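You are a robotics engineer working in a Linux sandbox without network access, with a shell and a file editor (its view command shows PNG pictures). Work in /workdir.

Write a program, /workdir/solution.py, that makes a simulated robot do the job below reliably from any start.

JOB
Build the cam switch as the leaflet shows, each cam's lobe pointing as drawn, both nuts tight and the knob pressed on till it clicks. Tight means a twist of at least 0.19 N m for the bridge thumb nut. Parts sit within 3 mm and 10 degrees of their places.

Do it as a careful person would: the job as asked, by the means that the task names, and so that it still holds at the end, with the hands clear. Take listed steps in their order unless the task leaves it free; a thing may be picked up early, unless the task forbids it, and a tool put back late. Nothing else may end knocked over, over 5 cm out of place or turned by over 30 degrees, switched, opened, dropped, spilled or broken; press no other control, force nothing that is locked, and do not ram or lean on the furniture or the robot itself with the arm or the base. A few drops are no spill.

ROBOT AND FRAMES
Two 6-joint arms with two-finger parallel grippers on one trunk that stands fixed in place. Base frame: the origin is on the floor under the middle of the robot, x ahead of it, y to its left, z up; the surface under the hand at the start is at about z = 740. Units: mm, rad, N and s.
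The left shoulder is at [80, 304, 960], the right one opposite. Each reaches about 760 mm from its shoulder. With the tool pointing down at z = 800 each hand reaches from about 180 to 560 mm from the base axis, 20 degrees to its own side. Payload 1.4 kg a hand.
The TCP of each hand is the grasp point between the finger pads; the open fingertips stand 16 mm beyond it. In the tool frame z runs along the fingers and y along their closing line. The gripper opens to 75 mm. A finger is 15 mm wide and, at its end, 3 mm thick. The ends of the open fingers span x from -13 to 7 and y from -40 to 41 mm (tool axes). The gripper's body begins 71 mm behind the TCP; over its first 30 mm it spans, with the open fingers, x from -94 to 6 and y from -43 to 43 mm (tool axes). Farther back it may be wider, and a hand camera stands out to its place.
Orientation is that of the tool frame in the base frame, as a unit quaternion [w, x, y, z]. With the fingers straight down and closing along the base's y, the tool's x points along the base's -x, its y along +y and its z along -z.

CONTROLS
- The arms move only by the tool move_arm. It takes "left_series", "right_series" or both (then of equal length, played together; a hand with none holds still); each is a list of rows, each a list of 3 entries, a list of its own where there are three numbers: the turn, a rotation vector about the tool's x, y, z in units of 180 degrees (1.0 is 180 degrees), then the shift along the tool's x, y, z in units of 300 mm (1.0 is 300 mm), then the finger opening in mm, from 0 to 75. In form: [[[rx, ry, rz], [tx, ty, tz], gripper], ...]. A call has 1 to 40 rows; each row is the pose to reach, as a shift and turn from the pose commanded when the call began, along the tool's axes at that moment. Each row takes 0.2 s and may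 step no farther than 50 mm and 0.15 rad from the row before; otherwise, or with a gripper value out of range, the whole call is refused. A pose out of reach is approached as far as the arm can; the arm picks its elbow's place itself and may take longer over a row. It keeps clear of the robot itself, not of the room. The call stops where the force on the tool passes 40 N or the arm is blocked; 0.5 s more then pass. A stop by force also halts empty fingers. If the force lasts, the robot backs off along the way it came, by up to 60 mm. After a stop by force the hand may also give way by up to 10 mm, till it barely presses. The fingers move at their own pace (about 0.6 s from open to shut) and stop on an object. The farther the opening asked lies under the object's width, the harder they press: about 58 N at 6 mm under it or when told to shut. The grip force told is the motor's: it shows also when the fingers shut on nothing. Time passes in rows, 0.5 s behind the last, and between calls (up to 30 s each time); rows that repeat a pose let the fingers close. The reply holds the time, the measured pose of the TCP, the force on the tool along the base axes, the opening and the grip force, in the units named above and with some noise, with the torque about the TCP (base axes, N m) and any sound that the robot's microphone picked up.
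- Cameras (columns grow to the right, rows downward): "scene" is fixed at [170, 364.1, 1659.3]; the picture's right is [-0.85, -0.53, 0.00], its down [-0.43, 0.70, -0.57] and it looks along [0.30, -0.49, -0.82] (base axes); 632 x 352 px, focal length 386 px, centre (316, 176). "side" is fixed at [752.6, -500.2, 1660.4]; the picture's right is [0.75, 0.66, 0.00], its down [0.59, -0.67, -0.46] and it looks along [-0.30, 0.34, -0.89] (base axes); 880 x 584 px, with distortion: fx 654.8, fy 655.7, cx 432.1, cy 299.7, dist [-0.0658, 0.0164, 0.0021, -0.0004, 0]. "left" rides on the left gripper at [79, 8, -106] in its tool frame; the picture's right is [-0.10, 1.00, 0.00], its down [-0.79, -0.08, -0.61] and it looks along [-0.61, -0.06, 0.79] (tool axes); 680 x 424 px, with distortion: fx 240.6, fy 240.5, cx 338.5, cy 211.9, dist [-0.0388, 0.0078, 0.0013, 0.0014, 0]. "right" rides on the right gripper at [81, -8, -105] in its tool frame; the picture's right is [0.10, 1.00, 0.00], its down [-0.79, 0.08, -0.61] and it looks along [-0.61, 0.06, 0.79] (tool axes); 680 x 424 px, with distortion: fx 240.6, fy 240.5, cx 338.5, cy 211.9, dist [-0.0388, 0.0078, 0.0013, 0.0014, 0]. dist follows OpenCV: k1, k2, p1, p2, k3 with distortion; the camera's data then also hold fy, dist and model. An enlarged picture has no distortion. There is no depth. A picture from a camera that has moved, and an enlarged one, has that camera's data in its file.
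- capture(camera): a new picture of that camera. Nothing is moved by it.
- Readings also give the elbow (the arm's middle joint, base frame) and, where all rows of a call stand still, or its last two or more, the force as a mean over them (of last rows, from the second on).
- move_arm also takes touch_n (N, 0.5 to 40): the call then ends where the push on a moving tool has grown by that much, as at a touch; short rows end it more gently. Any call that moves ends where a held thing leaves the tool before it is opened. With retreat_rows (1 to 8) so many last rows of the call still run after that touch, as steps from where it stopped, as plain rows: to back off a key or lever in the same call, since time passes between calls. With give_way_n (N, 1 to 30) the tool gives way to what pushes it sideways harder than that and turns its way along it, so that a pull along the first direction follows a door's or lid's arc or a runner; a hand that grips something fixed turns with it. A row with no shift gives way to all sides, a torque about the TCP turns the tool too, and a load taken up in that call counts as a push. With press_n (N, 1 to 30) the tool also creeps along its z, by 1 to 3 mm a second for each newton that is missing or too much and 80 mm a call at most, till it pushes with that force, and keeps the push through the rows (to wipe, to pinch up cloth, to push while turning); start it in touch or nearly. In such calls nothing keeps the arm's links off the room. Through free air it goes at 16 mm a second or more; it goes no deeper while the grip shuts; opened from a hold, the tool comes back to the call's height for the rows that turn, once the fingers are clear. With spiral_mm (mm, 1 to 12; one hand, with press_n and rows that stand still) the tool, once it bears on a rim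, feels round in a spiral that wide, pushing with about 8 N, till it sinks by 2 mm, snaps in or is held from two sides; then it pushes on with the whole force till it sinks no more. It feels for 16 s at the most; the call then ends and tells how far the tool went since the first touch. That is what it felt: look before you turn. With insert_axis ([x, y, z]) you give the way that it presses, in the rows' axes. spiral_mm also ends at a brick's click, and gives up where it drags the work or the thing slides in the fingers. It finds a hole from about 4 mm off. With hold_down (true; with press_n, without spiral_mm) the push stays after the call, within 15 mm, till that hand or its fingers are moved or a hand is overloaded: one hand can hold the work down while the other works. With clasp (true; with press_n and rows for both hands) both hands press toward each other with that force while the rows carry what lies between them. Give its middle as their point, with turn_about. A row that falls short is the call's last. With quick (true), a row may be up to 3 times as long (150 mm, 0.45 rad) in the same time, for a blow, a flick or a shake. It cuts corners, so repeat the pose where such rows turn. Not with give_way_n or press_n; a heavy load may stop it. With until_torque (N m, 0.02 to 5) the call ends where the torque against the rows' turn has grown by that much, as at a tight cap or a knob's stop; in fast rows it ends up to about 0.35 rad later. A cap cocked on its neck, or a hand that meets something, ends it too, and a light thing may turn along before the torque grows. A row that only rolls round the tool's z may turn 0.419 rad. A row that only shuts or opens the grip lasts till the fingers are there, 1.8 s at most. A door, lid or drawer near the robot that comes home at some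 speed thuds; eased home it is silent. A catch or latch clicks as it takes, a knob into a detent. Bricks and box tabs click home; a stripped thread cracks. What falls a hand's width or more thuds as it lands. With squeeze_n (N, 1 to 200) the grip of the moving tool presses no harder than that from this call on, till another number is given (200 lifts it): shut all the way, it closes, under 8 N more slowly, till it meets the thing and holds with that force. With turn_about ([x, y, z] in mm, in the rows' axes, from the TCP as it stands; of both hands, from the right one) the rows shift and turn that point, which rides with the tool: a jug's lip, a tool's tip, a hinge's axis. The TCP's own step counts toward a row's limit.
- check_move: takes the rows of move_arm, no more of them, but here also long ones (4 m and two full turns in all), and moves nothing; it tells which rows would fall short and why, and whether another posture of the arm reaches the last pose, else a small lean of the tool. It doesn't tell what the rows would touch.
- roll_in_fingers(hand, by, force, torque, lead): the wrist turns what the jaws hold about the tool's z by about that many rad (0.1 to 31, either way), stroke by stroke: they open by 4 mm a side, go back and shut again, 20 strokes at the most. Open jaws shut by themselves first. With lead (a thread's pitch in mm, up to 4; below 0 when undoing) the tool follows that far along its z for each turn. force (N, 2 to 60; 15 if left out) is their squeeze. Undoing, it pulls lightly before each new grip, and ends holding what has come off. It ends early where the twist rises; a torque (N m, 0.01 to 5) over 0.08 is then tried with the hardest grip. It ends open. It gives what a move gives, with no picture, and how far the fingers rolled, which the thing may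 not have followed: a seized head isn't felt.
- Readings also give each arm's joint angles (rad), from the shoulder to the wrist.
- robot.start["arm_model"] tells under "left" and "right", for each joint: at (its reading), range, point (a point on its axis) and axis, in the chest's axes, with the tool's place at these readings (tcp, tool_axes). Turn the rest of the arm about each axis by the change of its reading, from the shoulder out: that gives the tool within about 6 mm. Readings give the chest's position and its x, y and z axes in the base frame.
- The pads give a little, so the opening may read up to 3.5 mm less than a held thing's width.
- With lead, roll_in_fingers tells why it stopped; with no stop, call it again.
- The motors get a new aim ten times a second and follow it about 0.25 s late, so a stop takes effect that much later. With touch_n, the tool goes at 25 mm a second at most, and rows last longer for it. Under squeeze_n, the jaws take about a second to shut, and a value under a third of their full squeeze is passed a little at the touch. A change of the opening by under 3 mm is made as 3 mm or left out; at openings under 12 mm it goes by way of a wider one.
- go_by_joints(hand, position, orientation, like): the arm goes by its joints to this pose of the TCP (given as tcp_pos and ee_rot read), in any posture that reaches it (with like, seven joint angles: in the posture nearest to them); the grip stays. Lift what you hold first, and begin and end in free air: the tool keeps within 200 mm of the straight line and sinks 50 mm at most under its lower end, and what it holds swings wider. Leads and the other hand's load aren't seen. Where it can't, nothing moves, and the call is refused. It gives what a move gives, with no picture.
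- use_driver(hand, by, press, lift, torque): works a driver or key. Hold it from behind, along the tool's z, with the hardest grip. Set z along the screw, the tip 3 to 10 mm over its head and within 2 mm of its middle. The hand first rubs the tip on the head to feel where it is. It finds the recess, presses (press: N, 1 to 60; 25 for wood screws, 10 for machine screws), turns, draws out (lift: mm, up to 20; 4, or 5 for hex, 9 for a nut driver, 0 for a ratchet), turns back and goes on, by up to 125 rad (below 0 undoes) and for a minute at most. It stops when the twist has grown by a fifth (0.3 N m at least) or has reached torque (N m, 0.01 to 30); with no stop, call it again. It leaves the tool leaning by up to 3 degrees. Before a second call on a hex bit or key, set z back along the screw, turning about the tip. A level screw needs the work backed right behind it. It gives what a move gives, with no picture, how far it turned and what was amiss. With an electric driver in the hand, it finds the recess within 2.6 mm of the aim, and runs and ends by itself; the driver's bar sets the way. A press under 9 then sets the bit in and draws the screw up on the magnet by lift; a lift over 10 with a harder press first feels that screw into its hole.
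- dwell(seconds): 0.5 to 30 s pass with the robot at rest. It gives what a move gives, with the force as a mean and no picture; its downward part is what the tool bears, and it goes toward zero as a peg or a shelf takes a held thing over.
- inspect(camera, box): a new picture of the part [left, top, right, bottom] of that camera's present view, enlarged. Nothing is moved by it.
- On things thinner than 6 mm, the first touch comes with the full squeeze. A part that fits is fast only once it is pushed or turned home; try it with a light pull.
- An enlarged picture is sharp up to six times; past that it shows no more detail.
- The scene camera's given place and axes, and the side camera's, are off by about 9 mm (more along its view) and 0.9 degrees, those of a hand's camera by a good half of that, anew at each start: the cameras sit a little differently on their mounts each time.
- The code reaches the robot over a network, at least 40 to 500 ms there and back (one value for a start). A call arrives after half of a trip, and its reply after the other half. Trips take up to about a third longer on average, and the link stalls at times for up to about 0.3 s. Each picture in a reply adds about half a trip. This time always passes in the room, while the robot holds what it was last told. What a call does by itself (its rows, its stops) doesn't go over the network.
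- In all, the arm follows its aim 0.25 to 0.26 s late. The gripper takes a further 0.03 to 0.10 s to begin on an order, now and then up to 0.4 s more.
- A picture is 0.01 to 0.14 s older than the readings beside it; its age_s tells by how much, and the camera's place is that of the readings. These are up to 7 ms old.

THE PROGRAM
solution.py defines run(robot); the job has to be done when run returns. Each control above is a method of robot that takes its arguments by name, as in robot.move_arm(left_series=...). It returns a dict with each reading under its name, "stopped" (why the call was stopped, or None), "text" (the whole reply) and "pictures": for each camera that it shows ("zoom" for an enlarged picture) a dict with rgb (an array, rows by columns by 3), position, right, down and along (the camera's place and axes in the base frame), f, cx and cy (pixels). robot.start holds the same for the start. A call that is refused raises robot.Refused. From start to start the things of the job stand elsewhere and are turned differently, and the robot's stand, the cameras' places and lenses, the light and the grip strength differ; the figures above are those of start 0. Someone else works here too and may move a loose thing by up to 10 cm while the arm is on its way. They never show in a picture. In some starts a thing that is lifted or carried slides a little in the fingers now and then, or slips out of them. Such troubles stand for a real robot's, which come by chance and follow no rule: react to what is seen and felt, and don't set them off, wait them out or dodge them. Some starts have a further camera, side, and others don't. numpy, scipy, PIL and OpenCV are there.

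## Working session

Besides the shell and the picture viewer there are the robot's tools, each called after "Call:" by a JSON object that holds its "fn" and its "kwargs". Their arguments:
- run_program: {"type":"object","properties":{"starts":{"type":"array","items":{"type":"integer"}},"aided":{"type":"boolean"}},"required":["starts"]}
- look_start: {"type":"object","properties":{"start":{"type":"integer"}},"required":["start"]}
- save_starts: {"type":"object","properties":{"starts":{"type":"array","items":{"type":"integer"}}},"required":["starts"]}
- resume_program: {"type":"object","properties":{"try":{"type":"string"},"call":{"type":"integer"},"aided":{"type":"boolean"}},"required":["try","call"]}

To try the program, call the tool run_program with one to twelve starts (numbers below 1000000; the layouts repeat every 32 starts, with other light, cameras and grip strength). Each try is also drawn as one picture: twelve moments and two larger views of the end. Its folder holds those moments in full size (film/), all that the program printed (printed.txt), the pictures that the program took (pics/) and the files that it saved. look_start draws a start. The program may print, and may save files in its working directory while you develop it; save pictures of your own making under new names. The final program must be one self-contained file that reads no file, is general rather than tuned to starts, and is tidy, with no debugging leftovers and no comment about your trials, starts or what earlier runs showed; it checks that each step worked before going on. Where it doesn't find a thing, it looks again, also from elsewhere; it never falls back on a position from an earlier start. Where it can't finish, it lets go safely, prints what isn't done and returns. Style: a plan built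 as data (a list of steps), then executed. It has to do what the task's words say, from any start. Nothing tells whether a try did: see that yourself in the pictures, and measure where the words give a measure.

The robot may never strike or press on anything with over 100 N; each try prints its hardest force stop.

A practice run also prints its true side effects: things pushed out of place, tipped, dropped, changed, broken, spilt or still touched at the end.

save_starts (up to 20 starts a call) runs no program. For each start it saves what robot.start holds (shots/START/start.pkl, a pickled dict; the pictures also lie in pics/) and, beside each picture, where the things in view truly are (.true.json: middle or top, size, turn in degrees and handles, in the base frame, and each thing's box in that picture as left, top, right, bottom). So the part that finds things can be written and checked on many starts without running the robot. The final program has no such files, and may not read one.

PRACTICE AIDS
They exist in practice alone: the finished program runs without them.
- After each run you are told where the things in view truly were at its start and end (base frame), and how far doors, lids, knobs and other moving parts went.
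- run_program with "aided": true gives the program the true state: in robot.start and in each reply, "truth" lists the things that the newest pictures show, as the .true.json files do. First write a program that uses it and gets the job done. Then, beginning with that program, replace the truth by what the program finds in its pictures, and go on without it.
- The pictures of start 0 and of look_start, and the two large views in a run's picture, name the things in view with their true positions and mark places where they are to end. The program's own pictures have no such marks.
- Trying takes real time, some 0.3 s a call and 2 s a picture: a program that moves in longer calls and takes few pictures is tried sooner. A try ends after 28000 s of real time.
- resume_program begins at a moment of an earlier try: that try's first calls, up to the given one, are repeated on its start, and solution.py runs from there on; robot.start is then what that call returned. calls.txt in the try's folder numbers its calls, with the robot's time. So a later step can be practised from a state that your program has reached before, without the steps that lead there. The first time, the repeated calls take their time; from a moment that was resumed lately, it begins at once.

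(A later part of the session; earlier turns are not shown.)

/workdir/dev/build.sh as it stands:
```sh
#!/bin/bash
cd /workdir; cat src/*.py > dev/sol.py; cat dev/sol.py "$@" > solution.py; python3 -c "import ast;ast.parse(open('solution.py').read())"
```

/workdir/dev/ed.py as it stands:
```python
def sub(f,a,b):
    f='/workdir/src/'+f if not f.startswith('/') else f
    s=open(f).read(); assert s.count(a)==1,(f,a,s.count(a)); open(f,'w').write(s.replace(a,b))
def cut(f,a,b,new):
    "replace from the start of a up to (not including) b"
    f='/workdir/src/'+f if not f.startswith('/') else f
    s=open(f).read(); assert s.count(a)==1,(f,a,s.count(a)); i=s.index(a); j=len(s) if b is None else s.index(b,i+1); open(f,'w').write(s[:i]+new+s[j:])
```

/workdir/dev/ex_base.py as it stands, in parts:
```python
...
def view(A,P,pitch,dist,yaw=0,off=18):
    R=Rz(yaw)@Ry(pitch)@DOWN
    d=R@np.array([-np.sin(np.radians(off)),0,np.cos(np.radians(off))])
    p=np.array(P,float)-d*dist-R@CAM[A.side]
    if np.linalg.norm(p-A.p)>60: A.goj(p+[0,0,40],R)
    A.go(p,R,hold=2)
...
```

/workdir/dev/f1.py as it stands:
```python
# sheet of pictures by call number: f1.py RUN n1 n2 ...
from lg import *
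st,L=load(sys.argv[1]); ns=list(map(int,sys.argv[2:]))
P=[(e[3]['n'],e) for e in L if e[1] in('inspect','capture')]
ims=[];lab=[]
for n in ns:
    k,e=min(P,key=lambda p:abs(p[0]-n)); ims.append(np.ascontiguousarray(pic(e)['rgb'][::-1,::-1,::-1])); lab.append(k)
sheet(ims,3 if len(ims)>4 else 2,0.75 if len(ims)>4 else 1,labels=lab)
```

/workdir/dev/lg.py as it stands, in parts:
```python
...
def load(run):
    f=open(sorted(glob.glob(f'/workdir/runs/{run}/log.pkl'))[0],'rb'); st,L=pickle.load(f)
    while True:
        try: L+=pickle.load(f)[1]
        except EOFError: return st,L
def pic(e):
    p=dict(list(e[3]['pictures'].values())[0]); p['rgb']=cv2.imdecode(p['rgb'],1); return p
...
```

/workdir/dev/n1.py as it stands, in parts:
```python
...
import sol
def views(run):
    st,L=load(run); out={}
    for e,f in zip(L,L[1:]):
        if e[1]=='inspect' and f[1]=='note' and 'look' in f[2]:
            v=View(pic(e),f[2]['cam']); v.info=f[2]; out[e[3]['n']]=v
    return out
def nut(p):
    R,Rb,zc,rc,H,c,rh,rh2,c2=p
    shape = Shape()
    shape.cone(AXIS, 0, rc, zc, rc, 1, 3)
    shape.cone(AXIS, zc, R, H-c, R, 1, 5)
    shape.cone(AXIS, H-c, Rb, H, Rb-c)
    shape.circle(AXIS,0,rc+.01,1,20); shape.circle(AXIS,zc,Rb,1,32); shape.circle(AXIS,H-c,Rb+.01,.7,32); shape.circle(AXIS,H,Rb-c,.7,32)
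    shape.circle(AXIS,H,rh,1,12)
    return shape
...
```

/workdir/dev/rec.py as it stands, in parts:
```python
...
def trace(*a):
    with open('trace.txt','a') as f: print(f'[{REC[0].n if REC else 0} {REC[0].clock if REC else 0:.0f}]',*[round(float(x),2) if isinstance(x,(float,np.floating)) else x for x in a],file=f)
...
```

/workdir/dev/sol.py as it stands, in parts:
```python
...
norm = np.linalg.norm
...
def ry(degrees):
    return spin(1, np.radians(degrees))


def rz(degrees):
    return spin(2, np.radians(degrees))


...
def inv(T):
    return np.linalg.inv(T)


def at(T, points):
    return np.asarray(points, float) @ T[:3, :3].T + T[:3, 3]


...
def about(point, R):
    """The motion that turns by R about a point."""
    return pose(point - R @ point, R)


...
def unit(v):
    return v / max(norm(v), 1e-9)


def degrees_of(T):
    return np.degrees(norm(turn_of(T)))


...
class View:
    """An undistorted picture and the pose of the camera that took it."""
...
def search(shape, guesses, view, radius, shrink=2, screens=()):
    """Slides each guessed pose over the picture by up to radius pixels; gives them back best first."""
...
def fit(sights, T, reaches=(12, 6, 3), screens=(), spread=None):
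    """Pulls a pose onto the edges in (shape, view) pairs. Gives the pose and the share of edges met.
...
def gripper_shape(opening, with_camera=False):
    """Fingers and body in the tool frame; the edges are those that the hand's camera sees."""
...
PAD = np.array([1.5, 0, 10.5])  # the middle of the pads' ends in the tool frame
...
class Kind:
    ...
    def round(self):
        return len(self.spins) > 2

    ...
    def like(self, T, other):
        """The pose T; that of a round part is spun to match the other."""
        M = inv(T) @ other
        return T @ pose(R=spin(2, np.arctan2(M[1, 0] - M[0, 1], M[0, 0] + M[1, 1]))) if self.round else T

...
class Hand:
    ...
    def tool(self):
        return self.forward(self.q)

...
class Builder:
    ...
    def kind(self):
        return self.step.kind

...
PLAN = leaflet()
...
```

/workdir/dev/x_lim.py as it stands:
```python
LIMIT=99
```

```bash
cd /workdir/runs; awk '{n=substr($1,2)+0; if (n>=665 && n<=720) print}' 029_start37/trace.txt | grep lineup | sed 's/  */ /g' | cut -c1-100 | head -36; cd ../dev; python3 f1.py 029_start37 1209 1215 1263 670
```

```text
[665 1013] lineup 0 2.9 [ 0.76 -0.44 -0.44 0.38] -8.04
[666 1015] lineup 1 2.3 [ 0.71 -0.46 0. 0.32] -7.53
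[667 1016] lineup 2 2.14 [ 0.71 -0.47 -0.1 0. ] -7.57
[670 1017] lineup 0 2.47 [ 0.74 -0.44 0.28 -0.26] -7.88
[671 1019] lineup 1 2.22 [ 0.7 -0.49 -0.09 -0.03] -7.47
[672 1020] lineup 2 2.75 [ 0.62 -0.61 0.01 -0.04] -6.61
[675 1020] lineup 0 2.51 [ 0.61 -0.55 0.06 -0.08] -6.49
[676 1022] lineup 1 2.91 [ 0.6 -0.59 0.19 -0.22] -6.38
[677 1023] lineup 2 2.09 [ 0.6 -0.45 0.14 -0.06] -6.38
[680 1024] lineup 0 1.86 [ 0.59 -0.4 -0.14 0.03] -6.28
[681 1026] lineup 1 2.27 [ 0.53 -0.38 -0.26 0.31] -5.58
[682 1027] lineup 2 2.0 [ 0.55 -0.39 0.29 0.21] -5.79
[685 1028] lineup 0 2.37 [ 0.54 -0.33 0.45 -0.24] -5.75
[686 1029] lineup 1 1.51 [ 0.52 -0.32 0.15 -0. ] -5.46
[687 1030] lineup 2 1.72 [ 0.52 -0.33 0.13 -0.19] -5.49
[690 1031] lineup 0 2.07 [ 0.54 -0.42 -0.2 -0.2 ] -5.7
[691 1033] lineup 1 2.16 [ 0.53 -0.46 -0.01 -0.15] -5.64
[692 1034] lineup 2 2.27 [ 0.53 -0.48 0. -0.16] -5.59
[695 1035] lineup 0 2.18 [ 0.49 -0.44 0.03 -0.25] -5.23
[696 1036] lineup 1 2.05 [ 0.45 -0.43 -0.07 0.12] -4.77
[697 1037] lineup 2 1.96 [ 0.45 -0.43 -0.1 0.01] -4.77
[700 1038] lineup 0 2.12 [ 0.48 -0.47 0.03 0.01] -5.11
[701 1040] lineup 1 1.88 [ 0.45 -0.42 0.03 -0.01] -4.81
[702 1041] lineup 2 1.99 [ 0.45 -0.42 0.1 -0.09] -4.73
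[705 1042] lineup 0 2.34 [ 0.47 -0.52 0.06 0.04] -4.96
[706 1044] lineup 1 2.52 [ 0.46 -0.54 0.03 0.13] -4.88
[707 1044] lineup 2 2.77 [ 0.47 -0.57 -0.18 0.17] -5.01
[710 1046] lineup 0 1.91 [ 0.44 -0.38 0.3 0.03] -4.65
[711 1047] lineup 1 1.61 [ 0.39 -0.36 0.07 0.02] -4.17
[712 1048] lineup 2 1.74 [ 0.38 -0.38 0.12 -0.03] -4.03
[715 1049] lineup 0 2.05 [ 0.42 -0.45 0.01 -0.09] -4.42
[716 1051] lineup 1 2.16 [ 0.38 -0.4 0.13 -0.33] -3.98
[717 1052] lineup 2 1.75 [ 0.36 -0.38 0.14 0.02] -3.82
[720 1053] lineup 0 2.11 [ 0.4 -0.45 -0.11 0.06] -4.2
```

View /workdir/v/m.png

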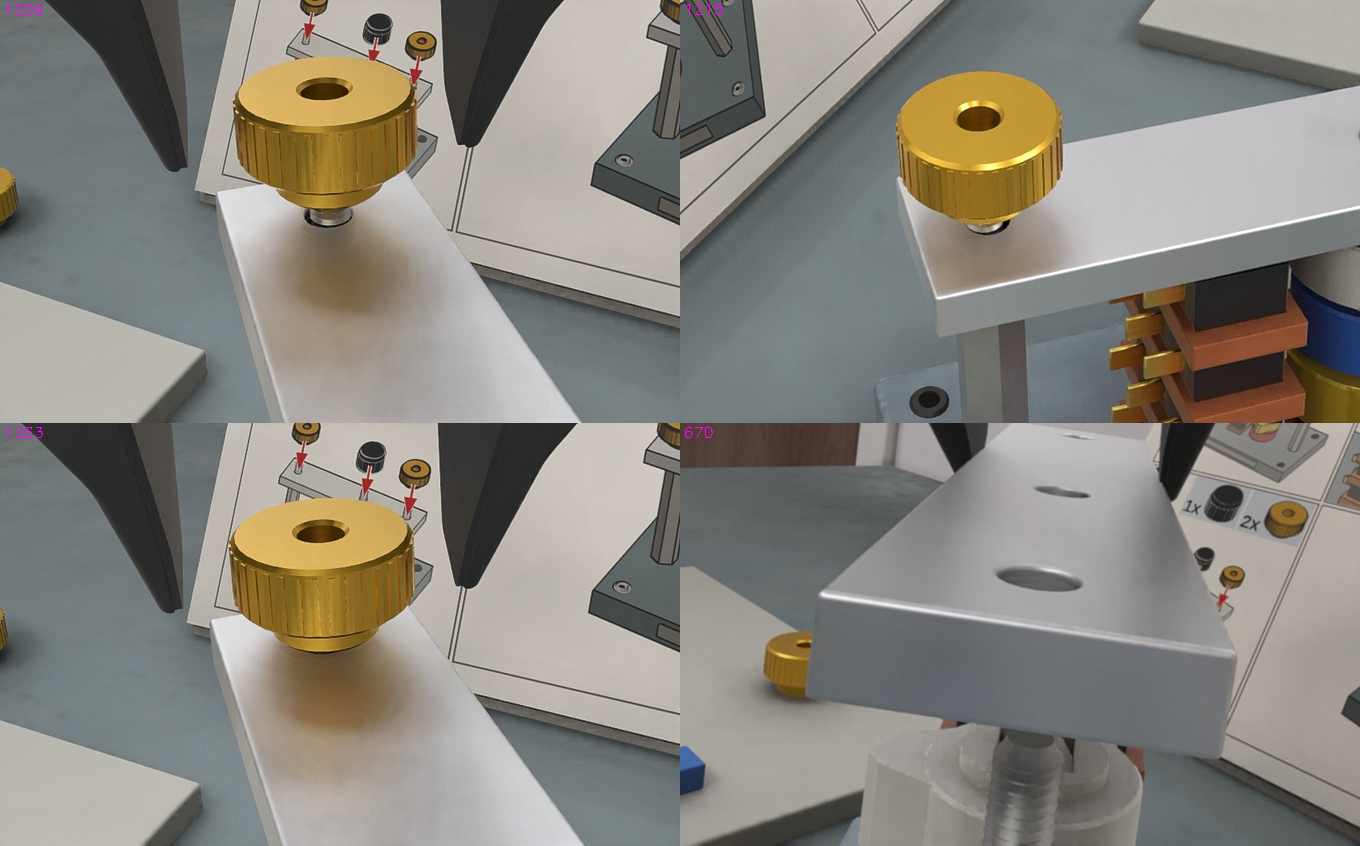

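```bash
cd /workdir/dev; cat > g2.py <<'EOF'
# collect first in-hand looks
from n1 import *
import re,os
out=[]
for run in sorted(os.listdir('../runs')):
    if not run.startswith(('018','029')): continue
    V=views(run); k=0; prev=''; cnt={}
    for l in open(f'../runs/{run}/trace.txt'):
        if '=== step' in l: k=int(l.split()[4])
        if ' grip ' in l and 'closed' in prev:
            n=int(l[1:].split()[0]); cnt[k]=cnt.get(k,0)+1
            if cnt[k]<=2:
                v=V[n]; out.append((run,n,k,dict(rgb=cv2.imencode('.png',v.rgb)[1],f=v.f,cx=v.centre[0]+.5,cy=v.centre[1]+.5),v.camera,v.info))
        prev=l
pickle.dump(out,open('grips.pkl','wb')); print(len(out))
EOF
python3 g2.py; cat > g3.py <<'EOF'
from lg import *
import time
D=pickle.load(open('grips.pkl','rb'))
PIV=about(PAD, np.array([ry(a) @ rz(b) for a in range(-40, 41, 10) for b in range(-24, 25, 12)]))
def facing(view,T): return abs(unit(T[:3,3]-view.camera[:3,3])@T[:3,2])
def see(kind,view,tool,guess,scr):
    T,s=fit([(kind.shape,view)],guess,(6,3,3),scr); s0=s
    G=[g for g in tool@PIV@inv(tool)@guess if kind.round or facing(view,g)>.25]
    F=[(T,s)]+[fit([(kind.shape,view)],g,(12,6,3,3),scr) for g in search(kind.shape,G,view,view.f/12,3,scr)[:5]]
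    return F
rows=[]
for run,n,k,p,cam,i in D[int(sys.argv[1])::2]:
    v=View(dict(p,rgb=cv2.imdecode(p['rgb'],1)),cam); kind=PLAN[k].kind; tool=i['tool']; guess=tool@inv(i['grip'])
    scr=[(gripper_shape(round(i['width']*2)/2),tool)]
    ref=None
    for a in (0,20,-20):
        g=tool@about(PAD,ry(a))@inv(tool)@guess
        F=see(kind,v,tool,g,scr)
        rows.append((run,n,k,a,[(s,facing(v,T),degrees_of(inv(g)@kind.like(T,g)),degrees_of(inv(guess)@kind.like(T,guess)),norm(at(T,kind.middle)-at(guess,kind.middle))) for T,s in F]))
pickle.dump(rows,open(f'g3_{sys.argv[1]}.pkl','wb'))
EOF
cd /workdir; dev/build.sh dev/rec.py dev/x_main.py dev/x_lim.py; cd dev; (python3 g3.py 0 & python3 g3.py 1; wait); cat > g4.py <<'EOF'
from lg import *
rows=pickle.load(open('g3_0.pkl','rb'))+pickle.load(open('g3_1.pkl','rb'))
def pick(k,F,m,pd,th):
    F=np.array(F); s=F[:,0]*(1 if PLAN[k].kind.round else np.minimum(1,.55+1.5*F[:,1]))
    if s[0]>th: return F[0]
    s=s-pd*F[:,2]; s[0]+=m
    return F[s.argmax()]
for th,m,pd in ((.7,.02,0),(.7,.03,.001),(.7,.03,.002),(.65,.03,.002),(.7,.03,.003),(.7,.06,.002)):
    bad={a:[(r[0][4:],r[1],r[2],pick(r[2],r[4],m,pd,th).round(2)) for r in rows if r[3]==a and (pick(r[2],r[4],m,pd,th)[3]>8 or pick(r[2],r[4],m,pd,th)[4]>5)] for a in (0,20,-20)}
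    print(th,m,pd,len(rows)//3,{a:len(b) for a,b in bad.items()})
    if (th,m,pd)==(.7,.03,.002): keep=bad
for a in keep:
    for b in keep[a][:14]: print(a,*b)
print('right',np.percentile([r[4][0][0] for r in rows if r[3]==0],[1,5,25,50]),'wrong',np.percentile([r[4][0][0] for r in rows if r[3]!=0 and r[4][0][3]>8],[50,75,95,99]))
print('facing',np.percentile([r[4][0][1] for r in rows if r[3]==0],[1,5,25,50]))
EOF
python3 g4.py
```

```text
bash:  6642 Killed                     python3 g2.py
Traceback (most recent call last):
  File "/workdir/dev/g3.py", line 3, in <module>
    D=pickle.load(open('grips.pkl','rb'))
                  ~~~~^^^^^^^^^^^^^^^^^^
FileNotFoundError: [Errno 2] No such file or directory: 'grips.pkl'
Traceback (most recent call last):
  File "/workdir/dev/g3.py", line 3, in <module>
    D=pickle.load(open('grips.pkl','rb'))
                  ~~~~^^^^^^^^^^^^^^^^^^
FileNotFoundError: [Errno 2] No such file or directory: 'grips.pkl'
Traceback (most recent call last):
  File "/workdir/dev/g4.py", line 2, in <module>
    rows=pickle.load(open('g3_0.pkl','rb'))+pickle.load(open('g3_1.pkl','rb'))
                     ~~~~^^^^^^^^^^^^^^^^^
FileNotFoundError: [Errno 2] No such file or directory: 'g3_0.pkl'
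```

```bash
cd /workdir/dev; python3 - <<'EOF'
from ed import *
cut('/workdir/dev/n1.py','def views(run):','def nut(p)','''class Lazy(dict):
    def __getitem__(s,n):
        e,i=dict.__getitem__(s,n); v=View(pic(e),i['cam']); v.info=i; return v
def views(run):
    st,L=load(run); out=Lazy()
    for e,f in zip(L,L[1:]):
        if e[1]=='inspect' and f[1]=='note' and 'look' in f[2]: out[e[3]['n']]=(e,f[2])
    return out
''')
EOF
python3 g2.py; (python3 g3.py 0 & python3 g3.py 1; wait); python3 g4.py
```

```text
168
0.7 0.02 0 168 {0: 5, 20: 8, -20: 9}
0.7 0.03 0.001 168 {0: 4, 20: 7, -20: 9}
0.7 0.03 0.002 168 {0: 4, 20: 7, -20: 9}
0.65 0.03 0.002 168 {0: 4, 20: 7, -20: 9}
0.7 0.03 0.003 168 {0: 4, 20: 8, -20: 9}
0.7 0.06 0.002 168 {0: 4, 20: 8, -20: 9}
0 start40 572 4 [ 0.66  1.   10.45 10.45  3.45]
0 start9 418 10 [ 0.27  0.38 31.06 31.06  6.87]
0 start33 57 0 [ 0.69  0.65 12.33 12.33  1.96]
0 start37 250 4 [ 0.62  0.38 13.06 13.06  2.05]
20 start40 572 4 [ 0.65  0.99 22.92  9.73  4.64]
20 start9 418 10 [ 0.31  0.51 17.66 33.98  5.67]
20 start33 57 0 [ 0.69  0.65 23.15 12.33  1.96]
20 start36 208 2 [ 0.34  0.33 27.73  8.17  5.47]
20 start37 250 4 [ 0.61  0.38 23.85 12.79  2.03]
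20 start37 659 12 [ 0.37  0.37 15.5  31.96 14.24]
20 start40 237 2 [ 0.31  0.35 33.39 17.32  7.36]
-20 start37 192 3 [ 0.68  1.    6.94 13.08  1.52]
-20 start37 467 7 [ 0.58  0.48 22.93 12.4   3.03]
-20 start40 572 4 [ 0.66  1.   21.55 10.46  3.47]
-20 start9 418 10 [ 0.29  0.46 24.33 37.33  5.78]
-20 start33 57 0 [ 0.69  0.65 23.77 12.33  1.95]
-20 start36 208 2 [ 0.34  0.33 12.83  8.17  5.47]
-20 start37 250 4 [ 0.62  0.38 23.93 13.53  2.02]
-20 start37 659 12 [ 0.26  0.4  11.67  8.45  6.79]
-20 start40 237 2 [ 0.28  0.37 13.3  11.72  3.61]
right [0.15 0.2  0.5  0.64] wrong [0.22 0.27 0.36 0.44]
facing [0.14 0.28 0.41 0.55]
```

```bash
cd /workdir/runs; cat > ../dev/stat.py <<'EOF'
import re,sys,glob,numpy as np
np.set_printoptions(precision=2,suppress=True,linewidth=200)
B={};G={};S={}
for f in glob.glob(f'/workdir/runs/{sys.argv[1]}*/trace.txt'):
    k=-1
    for l in open(f):
        w=l.replace('[',' ').replace(']',' ').split()
        if w[2]=='===': k=int(w[4])
        elif w[2]=='base' and w[3]!='view': B.setdefault(k,[]).append((float(w[3]),np.linalg.norm(list(map(float,w[4:7]))),f[14:25],w[0]))
        elif w[2]=='grip': G.setdefault(k,[]).append(float(w[3]))
        elif w[2]=='SEAT': S.setdefault(k,[]).append(float(w[4]))
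for k in sorted(B):
    s=np.array([b[:2] for b in B[k]]); print(k,len(s),'base',np.percentile(s[:,0],[0,2,10,50]),'shift',np.percentile(s[:,1],[50,90,99]).round(1),'grip',np.percentile(G[k],[0,5,50]),'seat',np.percentile(S.get(k,[0]),[0,10,50]))
print([(b[2][4:],b[3],b[0],round(float(b[1]),1)) for k in B for b in B[k] if b[0]<0.52][:40])
EOF
python3 ../dev/stat.py 029
```

```text
0 135 base [0.39 0.57 0.64 0.72] shift [0.8 2.  6.7] grip [0.46 0.64 0.72] seat [0.79 0.81 0.83]
1 67 base [0.34 0.53 0.73 0.77] shift [ 0.8  2.1 17.1] grip [0.52 0.59 0.69] seat [0.72 0.74 0.76]
2 62 base [0.34 0.35 0.45 0.77] shift [ 1.1 18.2 24.9] grip [0.51 0.59 0.71] seat [0.74 0.74 0.75]
3 63 base [0.34 0.57 0.72 0.76] shift [ 0.8  2.3 11.7] grip [0.61 0.68 0.73] seat [0.8  0.8  0.82]
4 49 base [0.69 0.71 0.73 0.77] shift [0.7 1.7 4.8] grip [0.51 0.62 0.7 ] seat [0.69 0.7  0.78]
5 25 base [0.7  0.71 0.74 0.78] shift [0.9 2.3 6.3] grip [0.59 0.66 0.71] seat [0.69 0.69 0.75]
6 27 base [0.73 0.73 0.74 0.76] shift [0.7 1.4 1.6] grip [0.7  0.7  0.74] seat [0.8 0.8 0.8]
7 36 base [0.72 0.73 0.74 0.77] shift [0.7 1.1 1.4] grip [0.45 0.6  0.69] seat [0.7  0.7  0.71]
8 13 base [0.68 0.69 0.72 0.75] shift [0.8 1.4 2. ] grip [0.62 0.63 0.71] seat [0.72 0.72 0.74]
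9 19 base [0.64 0.66 0.71 0.73] shift [0.7 2.4 4.7] grip [0.65 0.69 0.75] seat [0.8  0.81 0.84]
10 28 base [0.7  0.71 0.71 0.75] shift [1.  2.1 4.2] grip [0.6  0.63 0.67] seat [0.7  0.71 0.76]
11 10 base [0.71 0.71 0.72 0.74] shift [0.7 1.5 2.2] grip [0.66 0.67 0.7 ] seat [0.71 0.72 0.74]
12 115 base [0.38 0.61 0.63 0.65] shift [0.5 1.4 2.6] grip [0.56 0.73 0.76] seat [0.83 0.83 0.84]
13 32 base [0.64 0.64 0.64 0.68] shift [1.  4.7 5.8] grip [0.75 0.75 0.79] seat [0.3  0.42 0.75]
14 34 base [0.6  0.61 0.61 0.7 ] shift [0.6 5.6 6.7] grip [0.76 0.77 0.8 ] seat [0.71 0.73 0.79]
15 14 base [0.62 0.62 0.62 0.66] shift [0.9 2.3 5.1] grip [0.69 0.7  0.76] seat [0.79 0.79 0.82]
[('start41', '104', 0.46, 9.3), ('start41', '112', 0.5, 7.7), ('start41', '120', 0.39, 4.4), ('start33', '270', 0.45, 16.0), ('start33', '278', 0.34, 19.1), ('start40', '208', 0.41, 20.4), ('start40', '216', 0.36, 24.6), ('start40', '267', 0.42, 20.3), ('start40', '275', 0.38, 18.7), ('start40', '424', 0.34, 5.6), ('start37', '164', 0.44, 23.7), ('start37', '172', 0.35, 25.2), ('start40', '497', 0.34, 10.9), ('start41', '609', 0.38, 1.3)]
```

```bash
cd /workdir; ls; wc -l src/*; cat src/10_geom.py src/20_vision.py
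```

```text
dev
pics
runs
shots
solution.py
src
start0
v
  117 src/10_geom.py
  251 src/20_vision.py
  140 src/25_shapes.py
   92 src/27_kinds.py
   57 src/30_chain.py
  244 src/40_hand.py
  106 src/50_calib.py
  121 src/60_find.py
  183 src/70_grips.py
  382 src/80_build.py
   39 src/90_plan.py
 1732 total
"""Builds the cam switch with the two hand cameras as its only eyes.

Parts are found by fitting their edges, taken with a grip that also suits their seat (by way of
a rest on the table where no such grip is in reach), measured in the hand and steered onto their
posts by sight. Lengths are in mm; poses are 4 x 4 matrices; angles are in rad unless a name or
a helper (rx, ry, rz) says degrees.
"""
from dataclasses import dataclass
from functools import cache, cached_property
from itertools import combinations, product

import cv2
import numpy as np
from scipy import ndimage
from scipy.optimize import least_squares
from scipy.spatial import ConvexHull
from scipy.spatial.transform import Rotation

TABLE = 740.0
UP = np.array([0.0, 0.0, 1.0])
norm = np.linalg.norm


class Trouble(Exception):
    """Something did not go as planned; the step may be tried again."""


# ---------------------------------------------------------------- poses

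def turn(vector):
    return cv2.Rodrigues(np.asarray(vector, float))[0]


def turn_of(R):
    return Rotation.from_matrix(R[:3, :3]).as_rotvec()


def spin(axis, angle):
    """Turns about the x, y or z axis (0, 1, 2), one for each angle."""
    R = np.zeros(np.shape(angle) + (3, 3))
    i, j = (axis + 1) % 3, (axis + 2) % 3
    R[..., axis, axis] = 1
    R[..., i, i] = R[..., j, j] = np.cos(angle)
    R[..., j, i] = np.sin(angle)
    R[..., i, j] = -np.sin(angle)
    return R


def rx(degrees):
    return spin(0, np.radians(degrees))


def ry(degrees):
    return spin(1, np.radians(degrees))


def rz(degrees):
    return spin(2, np.radians(degrees))


def pose(p=(0, 0, 0), R=np.eye(3)):
    T = np.zeros(np.broadcast_shapes(np.shape(p)[:-1], np.shape(R)[:-2]) + (4, 4))
    T[..., :3, :3], T[..., :3, 3], T[..., 3, 3] = R, p, 1
    return T


def inv(T):
    return np.linalg.inv(T)


def at(T, points):
    return np.asarray(points, float) @ T[:3, :3].T + T[:3, 3]


def shifted(T, by):
    return pose(T[..., :3, 3] + by, T[..., :3, :3])


def about(point, R):
    """The motion that turns by R about a point."""
    return pose(point - R @ point, R)


def blend(A, B, share):
    return pose(A[:3, 3] + share * (B[:3, 3] - A[:3, 3]), A[:3, :3] @ turn(share * turn_of(inv(A) @ B)))


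def unit(v):
    return v / max(norm(v), 1e-9)


def degrees_of(T):
    return np.degrees(norm(turn_of(T)))


def degrees_between(a, b):
    return np.degrees(np.arccos(np.clip(unit(a) @ unit(b), -1, 1)))


def lean(tools):
    """Degrees by which the fingers are off straight down."""
    return np.degrees(np.arccos(np.clip(-tools[..., 2, 2], -1, 1)))


def heading(v):
    return np.degrees(np.arctan2(v[1], v[0]))


def wrapped(degrees):
    return (degrees + 180) % 360 - 180


def pointing(yaw, tilt):
    """Tool axes with a level closing line; the fingers point down and by tilt toward yaw."""
    return rz(yaw) @ ry(180 - tilt)


# ---------------------------------------------------------------- seeing

GOOD_FIT = 0.5
DIRECTIONS = 8  # edge directions told apart in the coarse search


def ring(radius, count, centre=(0, 0), start=0):
    angle = np.radians(start + np.arange(count) * 360 / count)
    return centre + radius * np.c_[np.cos(angle), np.sin(angle)]


def rect(length, width, centre=(0, 0)):
    return np.array([[-1, -1], [1, -1], [1, 1], [-1, 1]]) * [length / 2, width / 2] + centre


def level(outline, z):
    return np.c_[outline, np.full(len(outline), z)]


class Shape:
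    """Weighted edge points to look for, and convex solids that hide things or stand in the way."""

    def __init__(self):
        self.edge = np.zeros((0, 7))  # place, direction, weight
        self.cones = []
        self.planes = np.zeros((0, 4))
        self.first = []
        self.pieces = []
        self.corners = np.zeros((0, 3))

    def line(self, a, b, weight, count):
        if weight:
            self.edge = np.vstack([self.edge, self.dots(a, b, weight, count)])

    @staticmethod
    def dots(a, b, weight, count):
        a, b = np.array(a, float), np.array(b, float)
        share = 0.05 + 0.9 * (np.arange(count) + 0.5) / count
        return np.c_[a + np.outer(share, b - a), np.tile([*unit(b - a), weight], (count, 1))]

    def circle(self, centre, z, radius, weight, count, span=(0, 360)):
        angle = np.radians(span[0] + (np.arange(count) + 0.5) / count * (span[1] - span[0]))
        c, s = np.cos(angle), np.sin(angle)
        self.edge = np.vstack([self.edge, np.c_[level(centre + radius * np.c_[c, s], z), -s, c, 0 * s, weight + 0 * s]])

    def outline(self, corners, weight, count):
        for a, b in zip(corners, np.roll(corners, 1, 0)):
            self.line(a, b, weight, count)

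    def solid(self, *corners):
        corners = np.vstack(corners)
        self.first.append(len(self.planes))
        self.planes = np.vstack([self.planes, np.unique(ConvexHull(corners).equations.round(4), axis=0)])
        self.pieces.append(corners)
        self.corners = np.vstack(self.pieces)

    def prism(self, foot, top, weights, counts):
        """Weights are for the top, side and foot edges; counts for the level and the side edges."""
        self.solid(foot, top)
        self.outline(top, weights[0], counts[0])
        self.outline(foot, weights[2], counts[0])
        for a, b in zip(foot, top):
            self.line(a, b, weights[1], counts[1])

    def cone(self, centre, z0, r0, z1, r1, weight=0, count=0):
        self.solid(level(ring(r0, 16, centre), z0), level(ring(r1, 16, centre), z1))
        if weight:
            self.cones.append((np.array(centre), z0, r0, z1, r1, weight, count))

    def add(self, other, T, weight):
        """Takes in an upright shape at pose T, its edges weighted anew."""
        for corners in other.pieces:
            self.solid(at(T, corners))
        place, way, weights = np.split(other.edge, [3, 6], 1)
        self.edge = np.vstack([self.edge, np.c_[at(T, place), way @ T[:3, :3].T, weight * weights]])

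    def edges(self, eye):
        """The fixed edges and the outlines of the round faces as seen from the eye."""
        edges = [self.edge]
        for centre, z0, r0, z1, r1, weight, count in self.cones:
            toward = eye[:2] - centre
            cosine = (r0 + (r1 - r0) * (eye[2] - z0) / (z1 - z0)) / max(norm(toward), 1e-6)
            for side in (-1, 1) if abs(cosine) < 1 else ():
                angle = np.arctan2(toward[1], toward[0]) + side * np.arccos(cosine)
                out = np.array([np.cos(angle), np.sin(angle)])
                edges.append(self.dots([*centre + r0 * out, z0], [*centre + r1 * out, z1], weight, count))
        return np.vstack(edges)

    def crossings(self, starts, ways, margin):
        """Where lines enter and leave each solid, grown by a margin."""
        rate = np.atleast_2d(ways) @ self.planes[:, :3].T
        rate[np.abs(rate) < 1e-9] = 1e-9
        cross = (margin - starts @ self.planes[:, :3].T - self.planes[:, 3]) / rate
        return (np.maximum.reduceat(np.where(rate < 0, cross, -np.inf), self.first, axis=1),
                np.minimum.reduceat(np.where(rate > 0, cross, np.inf), self.first, axis=1))

    def hides(self, eye, points, margin):
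        enter, leave = self.crossings(eye, points - eye, margin)
        return ((enter < leave) & (enter < 1) & (leave > 0)).any(1)

    def samples(self, shares, cell):
        """Points on the solids, at most one in a cell of that size, the highest first."""
        points = np.array([a + share * (b - a) for corners in self.pieces for a, b in combinations(corners, 2)
                           for share in np.linspace(0, 1, shares)])
        points = np.vstack([self.corners, points])
        points = points[np.argsort(-points[:, 2], kind="stable")]
        return points[np.unique(np.floor(points / cell), axis=0, return_index=True)[1]]


class View:
    """An undistorted picture and the pose of the camera that took it."""

    def __init__(self, picture, camera):
        self.camera, self.f = camera, picture["f"]
        self.centre = np.array([picture["cx"], picture["cy"]]) - 0.5
        self.rgb = picture["rgb"]
        self.image = cv2.GaussianBlur(self.rgb.astype(np.float32), (0, 0), 0.8)
        self.size = np.array(self.rgb.shape[1::-1])

    def project(self, local):
        return local[..., :2] / np.maximum(local[..., 2:], 1e-3) * self.f + self.centre

    def pixel(self, points):
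        return self.project(at(inv(self.camera), points))

    def ray(self, pixel):
        return unit(self.camera[:3, :3] @ [*(pixel - self.centre) / self.f, 1])

    def inside(self, pixels, border=3):
        return ((pixels > border) & (pixels < self.size - 1 - border)).all(-1)

    def visible(self, shape, T, screens=()):
        """Edge points in sight, their weights, pixels and normals. Screens are (shape, pose) pairs."""
        M = inv(self.camera) @ T
        eye = inv(M)[:3, 3]
        edge = shape.edges(eye)
        local = at(M, edge[:, :3])
        edge = edge[(local[:, 2] > 20) & self.inside(self.project(local))]
        if shape.first:
            edge = edge[~shape.hides(eye, edge[:, :3], -0.15)]
        for screen, S in screens:
            edge = edge[~screen.hides(at(inv(S), self.camera[:3, 3]), at(inv(S) @ T, edge[:, :3]), 0.7)]
        local = at(M, edge[:, :3])
        pixels = self.project(local)
        along = self.project(local + 0.1 * edge[:, 3:6] @ M[:3, :3].T) - pixels
        length = norm(along, axis=1)
        keep = length > 0.012 * self.f / local[:, 2]
        normals = along[keep, ::-1] / length[keep, None] * [-1, 1]
        return edge[keep, :3], edge[keep, 6], pixels[keep], normals

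    def edges_near(self, pixels, normals, reach):
        """The three strongest edges along each normal: their offsets and how sure they are."""
        steps = np.arange(-reach - 2, reach + 3)
        profile = 0
        for aside in (-1.5, 0, 1.5):
            grid = (pixels + aside * normals[:, ::-1] * [1, -1])[:, None] + steps[:, None] * normals[:, None]
            profile = profile + cv2.remap(self.image, grid.astype(np.float32), None, cv2.INTER_LINEAR,
                                          borderMode=cv2.BORDER_REPLICATE) / 3
        slope = np.sqrt(((profile[:, 2:] - profile[:, :-2]) ** 2).mean(2)) / 2
        a, b, c = slope[:, :-2], slope[:, 1:-1], slope[:, 2:]
        strength = np.where((b > a) & (b >= c), b, 0)
        offset = steps[2:-2] + 0.5 * (a - c) / np.minimum(a - 2 * b + c, -1e-6) * (strength > 0)
        best = np.argsort(-strength, axis=1)[:, :3]
        strength = np.take_along_axis(strength, best, 1)
        sure = strength ** 2 / (strength ** 2 + 1.5 ** 2) * np.sqrt(strength / (strength[:, :1] + 1e-6))
        return np.take_along_axis(offset, best, 1), sure

    def edge_maps(self, shrink):
        """For each direction, how much more edge there is at a pixel than round it."""
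        image = 16 * np.sqrt(cv2.resize(self.image, None, fx=1 / shrink, fy=1 / shrink, interpolation=cv2.INTER_AREA) + 4)
        gx, gy = cv2.Sobel(image, -1, 1, 0) / 8, cv2.Sobel(image, -1, 0, 1) / 8
        a, b = (gx * gx - gy * gy).mean(2), 2 * (gx * gy).mean(2)
        strength, angle = np.hypot(a, b), np.arctan2(b, a)
        maps = []
        for k in range(DIRECTIONS):
            edge = strength / (strength + 1.5 ** 2) * np.maximum(np.cos(angle - 2 * np.pi * k / DIRECTIONS), 0) ** 2
            edge = (edge + cv2.dilate(edge, np.ones((3, 3), np.uint8))) / 2
            maps.append(edge - 0.6 * cv2.blur(edge, (13, 13)))
        return np.array(maps, np.float32)


def score_of(found):
    return found[1]


def search(shape, guesses, view, radius, shrink=2, screens=()):
    """Slides each guessed pose over the picture by up to radius pixels; gives them back best first."""
    r = int(radius / shrink)
    maps = np.pad(view.edge_maps(shrink), ((0, 0), (r + 1, r + 1), (r + 1, r + 1)))
    found = []
    for T in guesses:
        _, weights, pixels, normals = view.visible(shape, T, screens)
        if len(weights) < 12:
            continue
        bins = np.round(np.arctan2(normals[:, 1], normals[:, 0]) / np.pi * DIRECTIONS).astype(int) % DIRECTIONS
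        votes = np.zeros((2 * r + 1, 2 * r + 1), np.float32)
        for k, (x, y), weight in zip(bins, ((pixels + 0.5) / shrink).astype(int) + 1, weights.astype(np.float32)):
            votes += weight * maps[k, y:y + 2 * r + 1, x:x + 2 * r + 1]
        y, x = np.unravel_index(votes.argmax(), votes.shape)
        was, now = view.ray(pixels.mean(0)), view.ray(pixels.mean(0) + np.array([x - r, y - r]) * shrink)
        found.append((votes[y, x] / (weights.sum() + 10), about(view.camera[:3, 3], turn(np.cross(was, now))) @ T))
    return [T for _, T in sorted(found, key=lambda item: -item[0])]


def best_of(shape, guesses, view, radius, shrink, screens, count):
    fits = [fit([(shape, view)], T, (12, 6, 3, 3), screens) for T in search(shape, guesses, view, radius, shrink, screens)[:count]]
    return max(fits, key=score_of, default=(guesses[0], 0))


def track(shape, views, T, radius, screens, turns=(np.eye(3),)):
    """Finds a thing again within so many mm of a pose, or of that pose turned about its origin."""
    pixels = radius * views[0].f / norm(T[:3, 3] - views[0].camera[:3, 3])
    guesses = search(shape, [T @ pose(R=R) for R in turns], views[0], pixels, 3, screens)[:3]
    fits = [fit([(shape, view) for view in views], guess, (12, 6, 3, 3), screens) for guess in [T, *guesses]]
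    return max(fits, key=score_of)


def fit(sights, T, reaches=(12, 6, 3), screens=(), spread=None):
    """Pulls a pose onto the edges in (shape, view) pairs. Gives the pose and the share of edges met.

    With spread (mm and degrees along and about the shape's axes) the first guess counts as a measurement."""
    guess, score = T, 0
    trust = np.zeros(6) if spread is None else 1 / (np.array(spread) * np.r_[1, 1, 1, np.radians([1, 1, 1])]) ** 2
    for reach in reaches:
        matches = []
        for shape, view in sights:
            points, weights, pixels, normals = view.visible(shape, T, screens)
            if len(points) > 2:
                offsets, sure = view.edges_near(pixels, normals, reach)
                matches.append((view, points, weights, normals, (pixels * normals).sum(1)[:, None] + offsets, sure))
        if not matches:
            return T, 0
        for sigma in np.maximum(reach * np.array([0.6, 0.4, 0.28, 0.2, 0.2]), 0.6):
            back = inv(T) @ guess
            H, g, met, total = np.diag(trust), trust * np.r_[back[:3, 3], turn_of(back)], 0, 5
            for view, points, weights, normals, targets, sure in matches:
                M = inv(view.camera) @ T
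                local = at(M, points)
                miss = targets - (view.project(local) * normals).sum(1)[:, None]
                pull = sure / (1 + (miss / sigma) ** 2) ** 2
                pick = np.arange(len(miss)), pull.argmax(1)
                slide = np.c_[normals, -(normals * local[:, :2]).sum(1) / local[:, 2]] * view.f / local[:, 2:] @ M[:3, :3]
                J = np.c_[slide, np.cross(points, slide)]
                w = pull[pick] * weights / sigma ** 2
                H, g = H + J.T @ (J * w[:, None]), g + J.T @ (w * miss[pick])
                met, total = met + weights @ (sure[pick] * np.exp(-miss[pick] ** 2 / 2)), total + weights.sum()
            step = np.linalg.solve(H + np.diag([0.02] * 3 + [30] * 3), g)
            T, score = T @ pose(step[:3], turn(step[3:])), met / total
    return T, score
```

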